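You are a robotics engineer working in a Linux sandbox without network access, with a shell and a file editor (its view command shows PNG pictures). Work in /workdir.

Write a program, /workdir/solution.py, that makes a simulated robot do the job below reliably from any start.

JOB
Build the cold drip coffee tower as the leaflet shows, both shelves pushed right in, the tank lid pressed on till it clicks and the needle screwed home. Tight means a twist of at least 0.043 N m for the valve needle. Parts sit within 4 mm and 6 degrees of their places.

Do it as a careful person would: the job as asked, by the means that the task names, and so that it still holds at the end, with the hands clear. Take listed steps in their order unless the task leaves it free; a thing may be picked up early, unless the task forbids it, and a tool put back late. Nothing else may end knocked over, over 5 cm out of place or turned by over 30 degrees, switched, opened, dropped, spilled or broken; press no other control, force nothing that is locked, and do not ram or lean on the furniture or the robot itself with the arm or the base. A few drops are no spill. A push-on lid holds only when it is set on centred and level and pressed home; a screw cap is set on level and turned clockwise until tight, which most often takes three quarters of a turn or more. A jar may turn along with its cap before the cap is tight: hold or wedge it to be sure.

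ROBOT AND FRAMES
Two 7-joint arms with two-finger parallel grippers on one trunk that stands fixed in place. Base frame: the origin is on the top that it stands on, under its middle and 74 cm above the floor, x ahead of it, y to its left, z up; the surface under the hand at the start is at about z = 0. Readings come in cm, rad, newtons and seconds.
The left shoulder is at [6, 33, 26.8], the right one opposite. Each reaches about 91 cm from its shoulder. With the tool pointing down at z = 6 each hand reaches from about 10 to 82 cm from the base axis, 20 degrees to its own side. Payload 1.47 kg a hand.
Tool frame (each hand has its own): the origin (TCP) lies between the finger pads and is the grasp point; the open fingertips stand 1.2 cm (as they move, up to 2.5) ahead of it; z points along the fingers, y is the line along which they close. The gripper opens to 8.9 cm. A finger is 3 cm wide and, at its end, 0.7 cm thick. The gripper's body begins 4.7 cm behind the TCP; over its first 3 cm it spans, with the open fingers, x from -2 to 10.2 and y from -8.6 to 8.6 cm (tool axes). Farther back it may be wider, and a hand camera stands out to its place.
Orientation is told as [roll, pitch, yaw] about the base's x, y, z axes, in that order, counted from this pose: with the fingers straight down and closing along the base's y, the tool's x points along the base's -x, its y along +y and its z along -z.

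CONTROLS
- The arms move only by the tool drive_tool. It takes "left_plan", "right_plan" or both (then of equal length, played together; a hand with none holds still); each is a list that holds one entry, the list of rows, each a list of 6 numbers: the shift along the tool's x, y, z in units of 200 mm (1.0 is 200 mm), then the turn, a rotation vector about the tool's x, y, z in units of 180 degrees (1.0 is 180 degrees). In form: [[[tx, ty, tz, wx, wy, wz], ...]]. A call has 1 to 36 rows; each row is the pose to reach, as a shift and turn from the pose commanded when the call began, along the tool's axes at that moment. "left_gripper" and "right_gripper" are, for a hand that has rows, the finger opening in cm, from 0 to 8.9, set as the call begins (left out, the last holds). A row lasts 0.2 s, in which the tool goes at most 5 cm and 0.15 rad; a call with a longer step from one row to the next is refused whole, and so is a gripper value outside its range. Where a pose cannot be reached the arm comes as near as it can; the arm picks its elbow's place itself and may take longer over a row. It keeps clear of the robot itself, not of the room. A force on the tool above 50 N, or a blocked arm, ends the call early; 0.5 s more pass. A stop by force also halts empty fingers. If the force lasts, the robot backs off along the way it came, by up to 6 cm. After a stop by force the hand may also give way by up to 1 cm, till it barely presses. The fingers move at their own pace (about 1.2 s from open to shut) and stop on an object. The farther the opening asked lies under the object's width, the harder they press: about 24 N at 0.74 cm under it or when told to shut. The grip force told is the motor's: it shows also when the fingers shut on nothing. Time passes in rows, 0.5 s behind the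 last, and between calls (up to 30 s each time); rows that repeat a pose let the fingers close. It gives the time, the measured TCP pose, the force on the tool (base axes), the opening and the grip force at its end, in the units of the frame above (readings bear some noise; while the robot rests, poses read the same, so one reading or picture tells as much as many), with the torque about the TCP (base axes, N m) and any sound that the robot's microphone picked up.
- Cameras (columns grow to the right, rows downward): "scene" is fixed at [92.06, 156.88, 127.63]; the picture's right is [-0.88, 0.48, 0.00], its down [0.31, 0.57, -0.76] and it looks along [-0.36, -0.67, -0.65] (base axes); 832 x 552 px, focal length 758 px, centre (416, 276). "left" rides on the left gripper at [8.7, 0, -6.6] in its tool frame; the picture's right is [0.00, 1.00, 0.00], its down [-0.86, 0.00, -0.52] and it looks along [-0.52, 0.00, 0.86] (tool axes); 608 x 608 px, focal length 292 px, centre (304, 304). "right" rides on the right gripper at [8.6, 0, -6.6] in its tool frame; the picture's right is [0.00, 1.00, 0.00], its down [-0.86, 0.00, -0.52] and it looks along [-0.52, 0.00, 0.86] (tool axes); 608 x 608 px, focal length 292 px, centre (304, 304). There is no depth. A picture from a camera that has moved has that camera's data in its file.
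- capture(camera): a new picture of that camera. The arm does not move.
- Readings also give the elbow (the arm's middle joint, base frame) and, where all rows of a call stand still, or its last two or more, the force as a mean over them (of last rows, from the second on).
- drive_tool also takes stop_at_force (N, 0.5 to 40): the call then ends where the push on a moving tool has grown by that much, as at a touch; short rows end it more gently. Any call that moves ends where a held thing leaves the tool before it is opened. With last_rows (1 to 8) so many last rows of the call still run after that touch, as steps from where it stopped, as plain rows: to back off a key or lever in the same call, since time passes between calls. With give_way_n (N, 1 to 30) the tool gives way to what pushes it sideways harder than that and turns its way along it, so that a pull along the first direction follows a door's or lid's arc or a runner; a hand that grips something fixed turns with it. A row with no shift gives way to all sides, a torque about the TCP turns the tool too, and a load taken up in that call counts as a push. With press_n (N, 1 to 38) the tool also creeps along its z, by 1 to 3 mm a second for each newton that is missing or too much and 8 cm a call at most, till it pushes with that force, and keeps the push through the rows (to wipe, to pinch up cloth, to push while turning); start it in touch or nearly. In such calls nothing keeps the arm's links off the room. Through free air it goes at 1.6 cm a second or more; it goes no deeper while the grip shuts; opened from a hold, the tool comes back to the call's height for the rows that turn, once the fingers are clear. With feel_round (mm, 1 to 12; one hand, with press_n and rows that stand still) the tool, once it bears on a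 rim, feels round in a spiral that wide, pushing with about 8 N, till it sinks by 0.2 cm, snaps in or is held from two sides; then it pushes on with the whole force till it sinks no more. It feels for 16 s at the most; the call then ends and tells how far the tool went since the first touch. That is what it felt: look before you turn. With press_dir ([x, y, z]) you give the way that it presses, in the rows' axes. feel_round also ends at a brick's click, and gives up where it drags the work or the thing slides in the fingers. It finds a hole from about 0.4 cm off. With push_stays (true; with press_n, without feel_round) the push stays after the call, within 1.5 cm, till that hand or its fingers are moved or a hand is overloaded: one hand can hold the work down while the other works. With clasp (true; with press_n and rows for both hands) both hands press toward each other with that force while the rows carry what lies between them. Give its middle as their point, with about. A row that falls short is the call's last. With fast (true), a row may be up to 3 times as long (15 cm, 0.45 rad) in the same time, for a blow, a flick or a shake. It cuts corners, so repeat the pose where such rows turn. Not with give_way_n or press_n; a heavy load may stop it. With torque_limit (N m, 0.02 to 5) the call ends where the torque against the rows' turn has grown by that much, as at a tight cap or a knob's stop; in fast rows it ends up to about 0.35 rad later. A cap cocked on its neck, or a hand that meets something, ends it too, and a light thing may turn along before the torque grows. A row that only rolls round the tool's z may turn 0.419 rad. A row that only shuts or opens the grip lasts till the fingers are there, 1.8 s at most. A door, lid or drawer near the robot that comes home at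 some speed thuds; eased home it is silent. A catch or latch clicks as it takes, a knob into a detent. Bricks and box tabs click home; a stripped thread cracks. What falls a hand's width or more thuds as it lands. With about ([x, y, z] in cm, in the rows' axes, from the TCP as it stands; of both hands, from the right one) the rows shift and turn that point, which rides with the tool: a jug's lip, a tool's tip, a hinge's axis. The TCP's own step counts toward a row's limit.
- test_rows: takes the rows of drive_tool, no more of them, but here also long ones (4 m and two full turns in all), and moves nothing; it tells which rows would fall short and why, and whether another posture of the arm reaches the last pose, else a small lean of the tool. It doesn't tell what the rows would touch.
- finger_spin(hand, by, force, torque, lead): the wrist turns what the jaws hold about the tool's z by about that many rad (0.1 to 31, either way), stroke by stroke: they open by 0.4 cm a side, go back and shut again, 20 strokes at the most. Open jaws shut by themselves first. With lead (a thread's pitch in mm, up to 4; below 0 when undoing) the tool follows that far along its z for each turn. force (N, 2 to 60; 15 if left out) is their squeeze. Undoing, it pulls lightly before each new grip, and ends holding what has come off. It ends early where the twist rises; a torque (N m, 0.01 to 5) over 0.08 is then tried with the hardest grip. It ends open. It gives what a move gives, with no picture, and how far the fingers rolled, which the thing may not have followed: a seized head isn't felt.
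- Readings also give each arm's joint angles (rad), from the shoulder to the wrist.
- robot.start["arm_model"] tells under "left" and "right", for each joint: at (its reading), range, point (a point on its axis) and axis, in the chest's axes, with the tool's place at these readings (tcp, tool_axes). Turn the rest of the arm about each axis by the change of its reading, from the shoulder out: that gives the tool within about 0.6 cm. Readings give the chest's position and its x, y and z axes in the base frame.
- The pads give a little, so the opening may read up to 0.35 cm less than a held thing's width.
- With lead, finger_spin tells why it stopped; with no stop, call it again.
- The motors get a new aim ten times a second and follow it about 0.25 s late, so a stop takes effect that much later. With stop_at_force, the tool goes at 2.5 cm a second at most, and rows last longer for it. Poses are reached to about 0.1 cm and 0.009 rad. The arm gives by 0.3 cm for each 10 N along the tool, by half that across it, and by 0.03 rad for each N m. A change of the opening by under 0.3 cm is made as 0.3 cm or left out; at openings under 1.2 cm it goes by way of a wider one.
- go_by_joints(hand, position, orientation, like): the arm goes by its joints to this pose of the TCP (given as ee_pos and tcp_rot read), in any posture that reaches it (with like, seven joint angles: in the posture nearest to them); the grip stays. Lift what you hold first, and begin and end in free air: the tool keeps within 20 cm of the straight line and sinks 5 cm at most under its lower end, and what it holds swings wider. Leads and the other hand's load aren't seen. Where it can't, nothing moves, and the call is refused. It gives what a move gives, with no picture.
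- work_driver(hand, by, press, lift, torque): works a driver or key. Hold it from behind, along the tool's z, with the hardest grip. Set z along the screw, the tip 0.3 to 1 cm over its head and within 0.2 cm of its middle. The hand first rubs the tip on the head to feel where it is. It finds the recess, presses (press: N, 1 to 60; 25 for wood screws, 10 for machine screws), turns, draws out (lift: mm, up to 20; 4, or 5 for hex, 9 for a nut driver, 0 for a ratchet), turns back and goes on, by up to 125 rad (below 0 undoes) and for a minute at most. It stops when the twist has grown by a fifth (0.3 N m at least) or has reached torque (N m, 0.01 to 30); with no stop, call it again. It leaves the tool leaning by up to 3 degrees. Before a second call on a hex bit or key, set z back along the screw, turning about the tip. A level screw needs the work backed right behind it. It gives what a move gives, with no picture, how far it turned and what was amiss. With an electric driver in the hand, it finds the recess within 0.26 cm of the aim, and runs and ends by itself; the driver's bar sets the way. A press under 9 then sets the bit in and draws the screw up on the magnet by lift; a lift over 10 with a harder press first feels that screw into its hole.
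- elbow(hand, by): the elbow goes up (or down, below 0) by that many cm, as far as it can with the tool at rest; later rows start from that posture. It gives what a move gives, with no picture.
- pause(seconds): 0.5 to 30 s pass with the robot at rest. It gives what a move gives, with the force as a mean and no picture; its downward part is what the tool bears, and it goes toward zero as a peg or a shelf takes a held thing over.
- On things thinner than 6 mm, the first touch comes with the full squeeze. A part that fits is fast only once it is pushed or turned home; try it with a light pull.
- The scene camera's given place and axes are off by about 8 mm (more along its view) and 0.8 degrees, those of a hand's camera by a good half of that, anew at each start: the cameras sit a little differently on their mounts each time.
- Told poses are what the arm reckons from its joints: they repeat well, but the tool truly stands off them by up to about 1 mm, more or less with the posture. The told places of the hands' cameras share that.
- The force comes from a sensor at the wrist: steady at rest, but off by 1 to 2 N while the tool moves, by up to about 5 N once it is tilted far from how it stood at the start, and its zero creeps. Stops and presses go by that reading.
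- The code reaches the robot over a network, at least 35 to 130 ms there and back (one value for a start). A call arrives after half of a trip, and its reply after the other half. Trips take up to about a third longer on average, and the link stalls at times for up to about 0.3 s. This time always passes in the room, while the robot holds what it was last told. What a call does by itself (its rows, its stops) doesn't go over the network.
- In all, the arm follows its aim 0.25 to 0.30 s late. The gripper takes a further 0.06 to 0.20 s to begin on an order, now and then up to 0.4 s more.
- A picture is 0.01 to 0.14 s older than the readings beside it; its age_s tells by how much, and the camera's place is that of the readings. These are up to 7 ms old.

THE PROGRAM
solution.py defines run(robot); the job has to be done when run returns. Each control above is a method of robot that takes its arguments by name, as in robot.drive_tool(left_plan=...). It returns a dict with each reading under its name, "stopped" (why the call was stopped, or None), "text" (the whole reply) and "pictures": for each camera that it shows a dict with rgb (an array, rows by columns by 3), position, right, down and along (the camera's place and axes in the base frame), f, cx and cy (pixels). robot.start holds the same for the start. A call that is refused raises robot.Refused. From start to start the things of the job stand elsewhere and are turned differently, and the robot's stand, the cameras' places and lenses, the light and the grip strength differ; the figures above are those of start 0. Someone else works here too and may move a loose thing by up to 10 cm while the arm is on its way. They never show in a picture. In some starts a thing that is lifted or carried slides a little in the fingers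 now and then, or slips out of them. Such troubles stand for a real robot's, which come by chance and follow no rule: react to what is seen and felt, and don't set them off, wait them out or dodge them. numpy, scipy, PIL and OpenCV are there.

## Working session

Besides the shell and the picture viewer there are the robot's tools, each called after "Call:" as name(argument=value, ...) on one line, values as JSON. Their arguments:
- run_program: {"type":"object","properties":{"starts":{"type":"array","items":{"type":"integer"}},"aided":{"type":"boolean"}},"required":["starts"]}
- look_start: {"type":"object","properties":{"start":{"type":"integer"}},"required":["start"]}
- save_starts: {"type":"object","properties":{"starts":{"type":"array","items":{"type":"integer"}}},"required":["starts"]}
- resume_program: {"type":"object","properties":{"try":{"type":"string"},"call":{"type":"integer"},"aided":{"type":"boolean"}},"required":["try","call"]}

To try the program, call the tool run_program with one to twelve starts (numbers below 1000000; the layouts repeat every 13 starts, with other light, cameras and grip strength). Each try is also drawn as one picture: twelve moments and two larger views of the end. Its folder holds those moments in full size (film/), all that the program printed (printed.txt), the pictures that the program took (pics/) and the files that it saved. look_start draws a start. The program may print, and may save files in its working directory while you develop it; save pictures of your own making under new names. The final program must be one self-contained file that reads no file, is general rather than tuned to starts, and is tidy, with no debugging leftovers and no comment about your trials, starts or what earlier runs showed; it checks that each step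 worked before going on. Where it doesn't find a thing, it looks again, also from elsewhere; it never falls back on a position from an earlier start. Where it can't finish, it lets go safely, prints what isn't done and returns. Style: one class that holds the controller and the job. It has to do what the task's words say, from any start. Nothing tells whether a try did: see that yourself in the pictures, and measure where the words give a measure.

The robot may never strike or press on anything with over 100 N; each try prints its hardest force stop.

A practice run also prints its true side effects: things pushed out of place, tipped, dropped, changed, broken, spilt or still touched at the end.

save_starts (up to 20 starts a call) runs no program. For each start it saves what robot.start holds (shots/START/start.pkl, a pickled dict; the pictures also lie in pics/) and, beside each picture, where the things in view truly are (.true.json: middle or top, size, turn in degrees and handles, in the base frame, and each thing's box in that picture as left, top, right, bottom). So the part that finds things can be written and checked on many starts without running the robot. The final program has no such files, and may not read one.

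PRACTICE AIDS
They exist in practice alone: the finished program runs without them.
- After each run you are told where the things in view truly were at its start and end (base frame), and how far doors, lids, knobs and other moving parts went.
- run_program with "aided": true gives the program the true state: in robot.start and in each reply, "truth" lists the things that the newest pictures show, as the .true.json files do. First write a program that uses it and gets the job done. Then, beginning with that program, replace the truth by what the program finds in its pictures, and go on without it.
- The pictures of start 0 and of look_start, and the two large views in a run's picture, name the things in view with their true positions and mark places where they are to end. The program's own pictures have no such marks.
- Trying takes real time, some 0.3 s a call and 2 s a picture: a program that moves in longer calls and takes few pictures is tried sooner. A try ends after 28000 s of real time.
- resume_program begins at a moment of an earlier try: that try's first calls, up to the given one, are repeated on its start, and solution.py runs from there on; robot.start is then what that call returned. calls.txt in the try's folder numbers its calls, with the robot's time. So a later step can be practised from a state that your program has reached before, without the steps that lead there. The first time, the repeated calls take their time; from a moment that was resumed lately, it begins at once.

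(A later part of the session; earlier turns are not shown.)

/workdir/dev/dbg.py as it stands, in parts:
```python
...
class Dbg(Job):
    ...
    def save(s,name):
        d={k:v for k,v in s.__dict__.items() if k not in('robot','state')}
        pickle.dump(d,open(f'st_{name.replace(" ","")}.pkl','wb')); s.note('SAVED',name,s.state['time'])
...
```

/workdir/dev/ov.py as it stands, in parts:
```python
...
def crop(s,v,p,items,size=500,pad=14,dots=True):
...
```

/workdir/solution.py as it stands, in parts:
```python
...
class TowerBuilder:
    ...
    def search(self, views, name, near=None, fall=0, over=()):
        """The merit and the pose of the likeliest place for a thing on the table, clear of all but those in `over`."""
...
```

Call:
run_program(starts=[182,183,184,185,186,187,188])

```text
start 182: the program ran to its end; ended at 1145 s after 690 calls; force stops 0; side effects: none; picture: runs/089_start182/film.png
truly, at the start (base frame, cm): slate base middle [20.0, 25.8, 1.3], turned -92.0 degrees; slotted upright middle [28.9, 1.5, 12.8], turned 91.0 degrees; slotted shelf middle [48.6, 20.1, 0.5], turned -153.0 degrees; slotted upright middle [28.8, 7.0, 12.8], turned 91.0 degrees; slotted shelf middle [40.4, -15.5, 0.5], turned 134.0 degrees; coffee carafe middle [35.1, 24.4, 3.6], turned 93.0 degrees; funnel ring middle [33.9, 42.3, 0.9], turned -41.0 degrees; rubber collar middle [56.6, 40.7, 0.9], turned 6.0 degrees; brew glass middle [26.7, 70.5, 3.1], turned -81.0 degrees; coffee basket middle [30.4, 55.8, 2.0], turned 59.0 degrees; shower plate middle [43.4, 39.7, 1.2], turned -79.0 degrees; drip nozzle middle [46.0, 47.5, 1.2], turned 154.0 degrees; water tank middle [46.4, 72.7, 3.6], turned 1.0 degrees; tank lid middle [49.7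, 60.0, 0.8], turned -100.0 degrees; valve needle middle [11.7, 11.0, 0.8], turned -144.0 degrees; parts block middle [28.8, 7.0, 2.3], turned 91.0 degrees
truly, at the end (base frame, cm): slate base middle [34.9, 28.4, 1.3], turned -92.0 degrees; slotted upright middle [34.8, 23.3, 13.2], turned 88.0 degrees; slotted shelf middle [36.5, 28.4, 11.1], turned 88.0 degrees; slotted upright middle [35.1, 33.6, 13.2], turned 88.0 degrees; slotted shelf middle [36.5, 28.4, 22.7], turned 88.0 degrees; coffee carafe middle [34.9, 28.5, 4.4], turned 122.0 degrees; funnel ring middle [34.9, 28.4, 8.2], turned -42.0 degrees; rubber collar middle [34.9, 28.5, 11.7], turned -57.0 degrees; brew glass middle [34.9, 28.6, 14.0], turned -171.0 degrees; coffee basket middle [34.9, 28.6, 16.1], turned -9.0 degrees; shower plate middle [34.9, 28.7, 18.7], turned -81.0 degrees; drip nozzle middle [34.9, 28.4, 23.2], turned -148.0 degrees; water tank middle [34.8, 28.5, 26.8], turned 137.0 degrees; tank lid middle [34.8, 28.5, 30.6], turned 32.0 degrees; valve needle middle [34.8, 28.5, 28.7], turned 113.0 degrees; leaflet middle [3.4, 63.4, 13.3], turned 97.0 degrees
ring: it slipped out of the fingers
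glass: it does not go in
The tower is built.

start 183: the program ran to its end; ended at 1143 s after 667 calls; force stops 0; side effects: none; picture: runs/089_start183/film.png
truly, at the start (base frame, cm): slate base middle [24.9, 31.5, 1.3], turned 25.0 degrees; slotted upright middle [21.5, -4.2, 12.8], turned 94.0 degrees; slotted shelf middle [37.5, 10.2, 0.5], turned 79.0 degrees; slotted upright middle [21.1, 1.3, 12.8], turned 94.0 degrees; slotted shelf middle [39.8, -12.3, 0.5], turned 145.0 degrees; coffee carafe middle [42.0, 47.2, 3.6], turned -91.0 degrees; funnel ring middle [54.2, 8.1, 0.9], turned -158.0 degrees; rubber collar middle [53.0, 56.1, 0.9], turned 90.0 degrees; brew glass middle [25.2, 47.5, 3.1], turned 45.0 degrees; coffee basket middle [50.2, 23.9, 2.0], turned -178.0 degrees; shower plate middle [50.5, 65.0, 1.2], turned -103.0 degrees; drip nozzle middle [47.2, 39.7, 1.2], turned -88.0 degrees; water tank middle [27.9, 69.9, 3.6], turned 172.0 degrees; tank lid middle [39.4, 64.2, 0.8], turned -151.0 degrees; valve needle middle [23.9, 17.3, 0.8], turned 4.0 degrees; leaflet middle [9.1, 66.0, 13.3], turned 90.0 degrees
truly, at the end (base frame, cm): slate base middle [36.9, 30.1, 1.3], turned 25.0 degrees; slotted upright middle [32.2, 27.9, 13.2], turned 25.0 degrees; slotted shelf middle [37.6, 28.7, 11.1], turned 25.0 degrees; slotted upright middle [41.7, 32.3, 13.2], turned 25.0 degrees; slotted shelf middle [37.6, 28.7, 22.7], turned 25.0 degrees; coffee carafe middle [37.0, 30.1, 4.4], turned -125.0 degrees; funnel ring middle [37.0, 30.1, 8.2], turned -133.0 degrees; rubber collar middle [36.9, 30.1, 11.7], turned -2.0 degrees; brew glass middle [37.0, 30.2, 14.0], turned -20.0 degrees; coffee basket middle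 [37.0, 30.2, 16.1], turned -38.0 degrees; shower plate middle [37.0, 30.2, 18.7], turned -168.0 degrees; drip nozzle middle [37.0, 30.2, 23.2], turned -66.0 degrees; water tank middle [36.9, 30.2, 26.8], turned -139.0 degrees; tank lid middle [36.9, 30.2, 30.6], turned -168.0 degrees; valve needle middle [36.9, 30.2, 28.7], turned 31.0 degrees; leaflet middle [9.1, 66.0, 13.3], turned 90.0 degrees
basket: there is no room for the hand
basket: it slipped out of the fingers
The tower is built.

start 184: the program ran to its end; ended at 1207 s after 680 calls; force stops 0; side effects: none; picture: runs/089_start184/film.png
truly, at the start (base frame, cm): slate base middle [30.6, 20.1, 1.3], turned 2.0 degrees; slotted upright middle [29.4, -2.9, 12.8], turned 110.0 degrees; slotted shelf middle [49.6, 17.3, 0.5], turned 8.0 degrees; slotted upright middle [27.6, 2.3, 12.8], turned 110.0 degrees; slotted shelf middle [51.4, -6.6, 0.5], turned 118.0 degrees; coffee carafe middle [39.0, 75.4, 3.6], turned 79.0 degrees; funnel ring middle [39.4, 47.5, 0.9], turned 169.0 degrees; rubber collar middle [51.3, 42.2, 0.9], turned 56.0 degrees; brew glass middle [47.1, 30.3, 3.1], turned 164.0 degrees; coffee basket middle [26.7, 33.0, 2.0], turned -71.0 degrees; shower plate middle [41.1, 39.5, 1.2], turned -30.0 degrees; drip nozzle middle [55.6, 30.1, 1.2], turned -18.0 degrees; water tank middle [30.2, 58.6, 3.6], turned 75.0 degrees; tank lid middle [52.7, 65.9, 0.8], turned -63.0 degrees; valve needle middle [36.5, 30.6, 0.8], turned 2.0 degrees; parts block middle [27.6, 2.3, 2.3], turned 110.0 degrees
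truly, at the end (base frame, cm): slate base middle [30.6, 20.1, 1.3], turned 2.0 degrees; slotted upright middle [25.4, 20.0, 13.2], turned 2.0 degrees; slotted shelf middle [30.6, 18.6, 11.1], turned 2.0 degrees; slotted upright middle [35.8, 20.3, 13.2], turned 2.0 degrees; slotted shelf middle [30.7, 18.6, 22.7], turned 2.0 degrees; coffee carafe middle [30.6, 20.2, 4.4], turned -9.0 degrees; funnel ring middle [30.7, 20.1, 8.2], turned 142.0 degrees; rubber collar middle [30.5, 20.1, 11.7], turned -95.0 degrees; brew glass middle [30.5, 20.1, 14.0], turned 103.0 degrees; coffee basket middle [30.6, 20.1, 16.1], turned 79.0 degrees; shower plate middle [30.6, 20.1, 18.7], turned -88.0 degrees; drip nozzle middle [30.6, 20.2, 23.2], turned -164.0 degrees; water tank middle [30.7, 20.3, 26.8], turned 103.0 degrees; tank lid middle [30.7, 20.3, 30.7], turned -40.0 degrees; valve needle middle [30.7, 20.3, 28.8], turned 93.0 degrees; leaflet middle [11.0, 64.6, 13.3], turned 84.0 degrees
basket: there is no room for the hand
basket: it does not go in
tank: it slipped out of the fingers
The tower is built.

start 185: the program ran to its end; ended at 1184 s after 653 calls; force stops 0; side effects: none; picture: runs/089_start185/film.png
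truly, at the start (base frame, cm): slate base middle [24.1, 24.6, 1.3], turned 40.0 degrees; slotted upright middle [19.3, -3.9, 12.8], turned 69.0 degrees; slotted shelf middle [48.3, 13.9, 0.5], turned 8.0 degrees; slotted upright middle [21.3, 1.2, 12.8], turned 69.0 degrees; slotted shelf middle [35.2, -16.5, 0.5], turned 163.0 degrees; coffee carafe middle [30.4, 43.7, 3.6], turned -33.0 degrees; funnel ring middle [46.8, 40.3, 0.9], turned 170.0 degrees; rubber collar middle [40.2, 56.0, 0.9], turned -9.0 degrees; brew glass middle [53.5, 51.8, 3.1], turned -137.0 degrees; coffee basket middle [25.1, 54.3, 2.0], turned -32.0 degrees; shower plate middle [42.5, 23.9, 1.2], turned 1.0 degrees; drip nozzle middle [40.3, 64.4, 1.2], turned -174.0 degrees; water tank middle [27.5, 65.5, 3.6], turned -89.0 degrees; tank lid middle [54.9, 64.6, 0.8], turned -177.0 degrees; valve needle middle [20.4, 41.7, 0.8], turned 144.0 degrees; leaflet middle [3.8, 64.3, 13.3], turned 83.0 degrees
truly, at the end (base frame, cm): slate base middle [38.9, 29.1, 1.3], turned 40.0 degrees; slotted upright middle [34.9, 25.8, 13.2], turned 40.0 degrees; slotted shelf middle [40.0, 28.0, 11.1], turned 40.0 degrees; slotted upright middle [42.9, 32.5, 13.2], turned 40.0 degrees; slotted shelf middle [39.9, 28.0, 22.7], turned 40.0 degrees; coffee carafe middle [39.0, 29.2, 4.4], turned -84.0 degrees; funnel ring middle [39.0, 29.2, 8.2], turned 180.0 degrees; rubber collar middle [38.9, 29.3, 11.7], turned -89.0 degrees; brew glass middle [38.8, 29.2, 14.0], turned -157.0 degrees; coffee basket middle [38.8, 29.3, 16.1], turned -113.0 degrees; shower plate middle [38.8, 29.4, 18.7], turned -20.0 degrees; drip nozzle middle [38.9, 29.2, 23.2], turned 15.0 degrees; water tank middle [38.9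, 29.2, 26.8], turned 64.0 degrees; tank lid middle [38.9, 29.2, 30.7], turned -116.0 degrees; valve needle middle [38.9, 29.2, 28.8], turned 53.0 degrees; leaflet middle [3.8, 64.3, 13.3], turned 83.0 degrees
The tower is built.

start 186: the program ran to its end; ended at 1020 s after 596 calls; force stops 0; side effects: none; picture: runs/089_start186/film.png
truly, at the start (base frame, cm): slate base middle [36.2, 22.2, 1.3], turned -105.0 degrees; slotted upright middle [20.9, -0.3, 12.8], turned 29.0 degrees; slotted shelf middle [46.8, -0.9, 0.5], turned 128.0 degrees; slotted upright middle [25.7, 2.4, 12.8], turned 29.0 degrees; slotted shelf middle [11.7, -18.4, 0.5], turned -84.0 degrees; coffee carafe middle [65.1, 24.2, 3.6], turned 122.0 degrees; funnel ring middle [60.4, 30.9, 0.9], turned 132.0 degrees; rubber collar middle [60.0, 16.5, 0.9], turned 101.0 degrees; brew glass middle [48.7, 37.1, 3.1], turned -32.0 degrees; coffee basket middle [51.5, 28.0, 2.0], turned 41.0 degrees; shower plate middle [55.1, 6.1, 1.2], turned -46.0 degrees; drip nozzle middle [72.7, 40.1, 1.2], turned -119.0 degrees; water tank middle [57.4, 42.7, 3.6], turned 177.0 degrees; tank lid middle [75.8, 29.8, 0.8], turned 19.0 degrees; valve needle middle [32.8, -11.1, 0.8], turned -137.0 degrees; leaflet middle [38.9, 64.6, 13.3], turned 34.0 degrees
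truly, at the end (base frame, cm): slate base middle [36.2, 22.2, 1.3], turned -105.0 degrees; slotted upright middle [34.8, 17.2, 13.2], turned 75.0 degrees; slotted shelf middle [37.7, 21.8, 11.1], turned 75.0 degrees; slotted upright middle [37.5, 27.2, 13.2], turned 75.0 degrees; slotted shelf middle [37.7, 21.8, 22.7], turned 75.0 degrees; coffee carafe middle [36.2, 22.2, 4.4], turned 107.0 degrees; funnel ring middle [36.2, 22.3, 8.2], turned 86.0 degrees; rubber collar middle [36.1, 22.2, 11.7], turned 178.0 degrees; brew glass middle [36.1, 22.2, 14.0], turned -48.0 degrees; coffee basket middle [36.1, 22.2, 16.1], turned 120.0 degrees; shower plate middle [36.1, 22.2, 18.7], turned -92.0 degrees; drip nozzle middle [36.1, 22.3, 23.2], turned 163.0 degrees; water tank middle [36.1, 22.2, 26.8], turned -157.0 degrees; tank lid middle [36.1, 22.2, 30.6], turned 105.0 degrees; valve needle middle [36.1, 22.2, 28.7], turned 97.0 degrees; leaflet middle [38.9, 64.6, 13.3], turned 34.0 degrees
upper shelf: it needs another grip
needle: no free posture reaches there
needle: no free posture reaches there
The tower is built.

start 187: the program ran to its end; ended at 1004 s after 597 calls; force stops 0; side effects: none; picture: runs/089_start187/film.png
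truly, at the start (base frame, cm): slate base middle [37.0, 19.4, 1.3], turned 48.0 degrees; slotted upright middle [8.2, 7.1, 12.8], turned 15.0 degrees; slotted shelf middle [42.5, 0.4, 0.5], turned 120.0 degrees; slotted upright middle [13.5, 8.5, 12.8], turned 15.0 degrees; slotted shelf middle [25.7, -11.2, 0.5], turned -133.0 degrees; coffee carafe middle [51.1, 35.5, 3.6], turned 137.0 degrees; funnel ring middle [48.4, 12.4, 0.9], turned -51.0 degrees; rubber collar middle [22.4, 27.2, 0.9], turned 14.0 degrees; brew glass middle [60.2, 14.7, 3.1], turned 30.0 degrees; coffee basket middle [61.1, 27.8, 2.0], turned -34.0 degrees; shower plate middle [71.8, 24.5, 1.2], turned -67.0 degrees; drip nozzle middle [52.2, 24.6, 1.2], turned -46.0 degrees; water tank middle [55.7, 49.6, 3.6], turned -139.0 degrees; tank lid middle [73.6, 36.5, 0.8], turned 77.0 degrees; leaflet middle [43.2, 63.6, 13.3], turned 43.0 degrees
truly, at the end (base frame, cm): slate base middle [37.0, 19.4, 1.3], turned 48.0 degrees; slotted upright middle [33.5, 15.6, 13.2], turned 48.0 degrees; slotted shelf middle [38.1, 18.4, 11.1], turned 48.0 degrees; slotted upright middle [40.5, 23.3, 13.2], turned 48.0 degrees; slotted shelf middle [38.2, 18.4, 22.7], turned 47.0 degrees; coffee carafe middle [37.0, 19.5, 4.4], turned 95.0 degrees; funnel ring middle [37.1, 19.4, 8.2], turned -63.0 degrees; rubber collar middle [37.0, 19.6, 11.7], turned 62.0 degrees; brew glass middle [37.0, 19.5, 14.0], turned -13.0 degrees; coffee basket middle [37.0, 19.5, 16.1], turned -47.0 degrees; shower plate middle [37.1, 19.5, 18.7], turned -79.0 degrees; drip nozzle middle [37.1, 19.5, 23.2], turned 146.0 degrees; water tank middle [37.0, 19.5, 26.8], turned 122.0 degrees; tank lid middle [37.0, 19.5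, 30.6], turned 96.0 degrees; valve needle middle [37.0, 19.5, 28.7], turned 136.0 degrees; leaflet middle [43.2, 63.6, 13.3], turned 43.0 degrees
The tower is built.

start 188: the program ran to its end; ended at 1328 s after 765 calls; force stops 0; side effects: none; picture: runs/089_start188/film.png
truly, at the start (base frame, cm): slate base middle [22.2, -23.7, 1.3], turned -84.0 degrees; slotted upright middle [28.3, 10.7, 12.8], turned -61.0 degrees; slotted shelf middle [4.4, -18.2, 0.5], turned -86.0 degrees; slotted upright middle [31.0, 5.9, 12.8], turned -61.0 degrees; slotted shelf middle [11.3, 19.2, 0.5], turned -149.0 degrees; coffee carafe middle [4.1, -58.2, 3.6], turned 19.0 degrees; funnel ring middle [38.8, -24.6, 0.9], turned 72.0 degrees; rubber collar middle [18.8, -39.2, 0.9], turned 96.0 degrees; brew glass middle [33.8, -58.9, 3.1], turned 10.0 degrees; coffee basket middle [37.0, -44.0, 2.0], turned 46.0 degrees; shower plate middle [0.0, -46.4, 1.2], turned -73.0 degrees; drip nozzle middle [16.5, -48.1, 1.2], turned 74.0 degrees; water tank middle [21.5, -63.1, 3.6], turned 31.0 degrees; tank lid middle [18.7, -73.5, 0.8], turned 151.0 degrees; valve needle middle [16.1, 4.0, 0.8], turned -83.0 degrees; parts block middle [31.0, 5.9, 2.3], turned -61.0 degrees
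truly, at the end (base frame, cm): slate base middle [28.2, -14.6, 1.3], turned -84.0 degrees; slotted upright middle [28.7, -19.7, 13.2], turned 96.0 degrees; slotted shelf middle [29.8, -14.4, 22.7], turned 95.0 degrees; slotted upright middle [27.7, -9.4, 13.2], turned 96.0 degrees; slotted shelf middle [29.8, -14.4, 11.1], turned 96.0 degrees; coffee carafe middle [28.2, -14.5, 4.4], turned -155.0 degrees; funnel ring middle [28.2, -14.5, 8.2], turned 108.0 degrees; rubber collar middle [28.2, -14.6, 11.7], turned 44.0 degrees; coffee basket middle [28.3, -14.6, 16.1], turned 112.0 degrees; drip nozzle middle [28.2, -14.6, 23.2], turned 109.0 degrees; water tank middle [28.3, -14.5, 26.8], turned -177.0 degrees; tank lid middle [28.2, -14.5, 30.7], turned 1.0 degrees; valve needle middle [28.2, -14.5, 28.8], turned 97.0 degrees; leaflet middle [56.4, -40.7, 13.3], turned -95.0 degrees
first upright: no free posture reaches there
first upright: no free posture reaches there
lower shelf: it needs another grip
collar: it needs another grip
The tower is built.
```

```bash
cd /workdir && cmp solution.py dev/built_088.py && cmp solution.py runs/089_start188/solution.py && echo same && python3 - <<'EOF'
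from PIL import Image, ImageDraw
import glob,re,ast
dirs=sorted(glob.glob('runs/088_start*')+glob.glob('runs/089_start*'))
W=Image.new('RGB',(380*5,380*3))
for i,d in enumerate(dirs):
    f=sorted([p for p in glob.glob(d+'/pics/*.png') if 'scene' not in p],key=lambda p:int(re.search(r'/(\d+)_[a-z]+\.png',p).group(1)))[-2]
    m=Image.open(f).convert('RGB').rotate(180).crop((100,60,508,560)).resize((310,380)); ImageDraw.Draw(m).text((4,4),d[-3:],fill='yellow')
    W.paste(m,(380*(i%5),380*(i//5)))
W.save('/tmp/last.png')
src=open('solution.py').read(); t=ast.parse(src)
defs=[n.name for n in ast.walk(t) if isinstance(n,(ast.FunctionDef,ast.ClassDef))]
print('unused:',[d for d in defs if len(re.findall(r'\b'+d+r'\b',src))<2])
print('classes:',[n.name for n in t.body if isinstance(n,ast.ClassDef)])
print([l.strip() for l in src.split('\n') if re.search(r'print\(|\bopen\(|pickle|truth|TODO|start \d',l)])
EOF
```

```text
same
unused: ['run', '__init__']
classes: ['OutOfReach', 'TowerBuilder']
['def label_print(rgb):', 'lab=cv2.GaussianBlur(lab, (0, 0), 0.7), rgb=rgb, print=label_print(rgb))', 'print(f"{name}: {trouble}")', 'print(f"{name}: {trouble}")', 'print(f"{subject}: {trouble}")', 'print(f"clearing away: {trouble}")', 'print("The tower is built.")', 'print(f"Not finished: {trouble}. Parts not in place: {\', \'.join(missing) or \'none\'}.")']
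```

View /tmp/last.png

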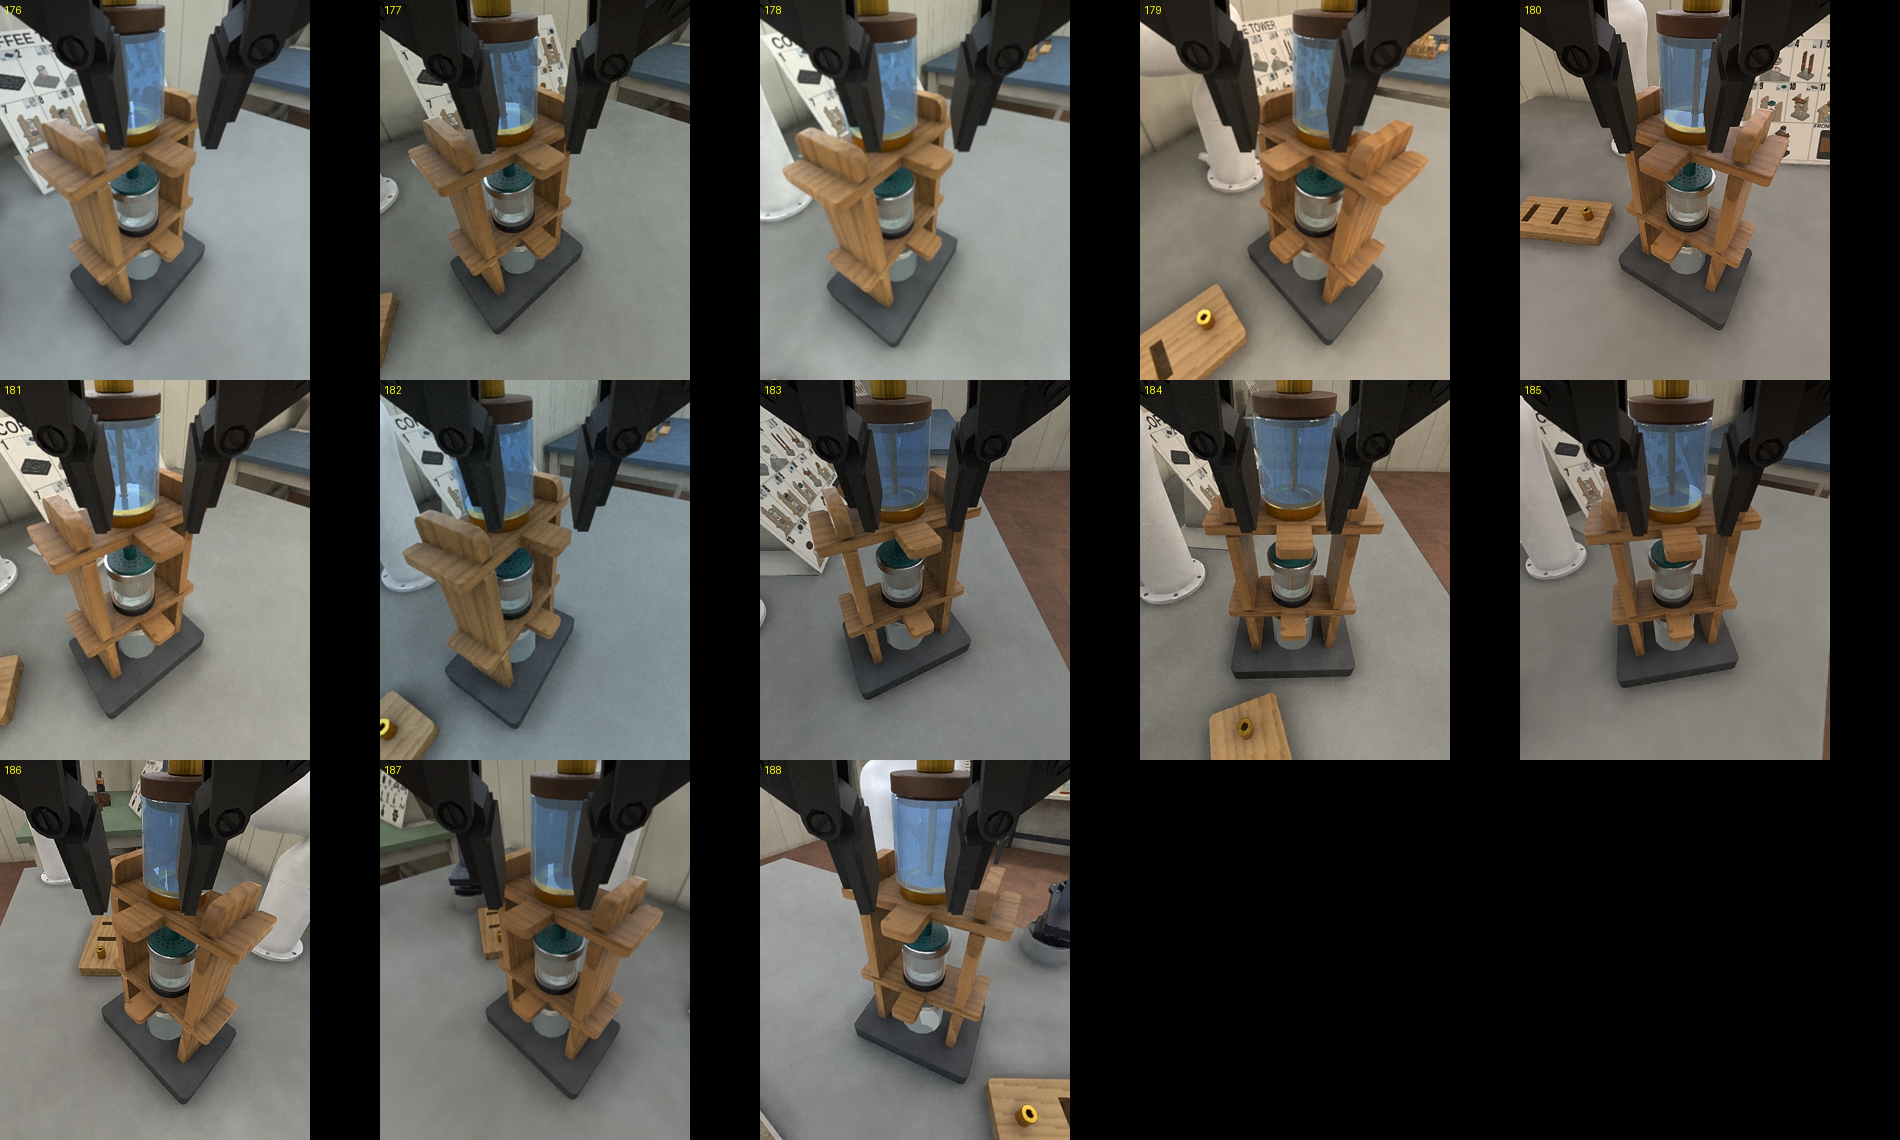

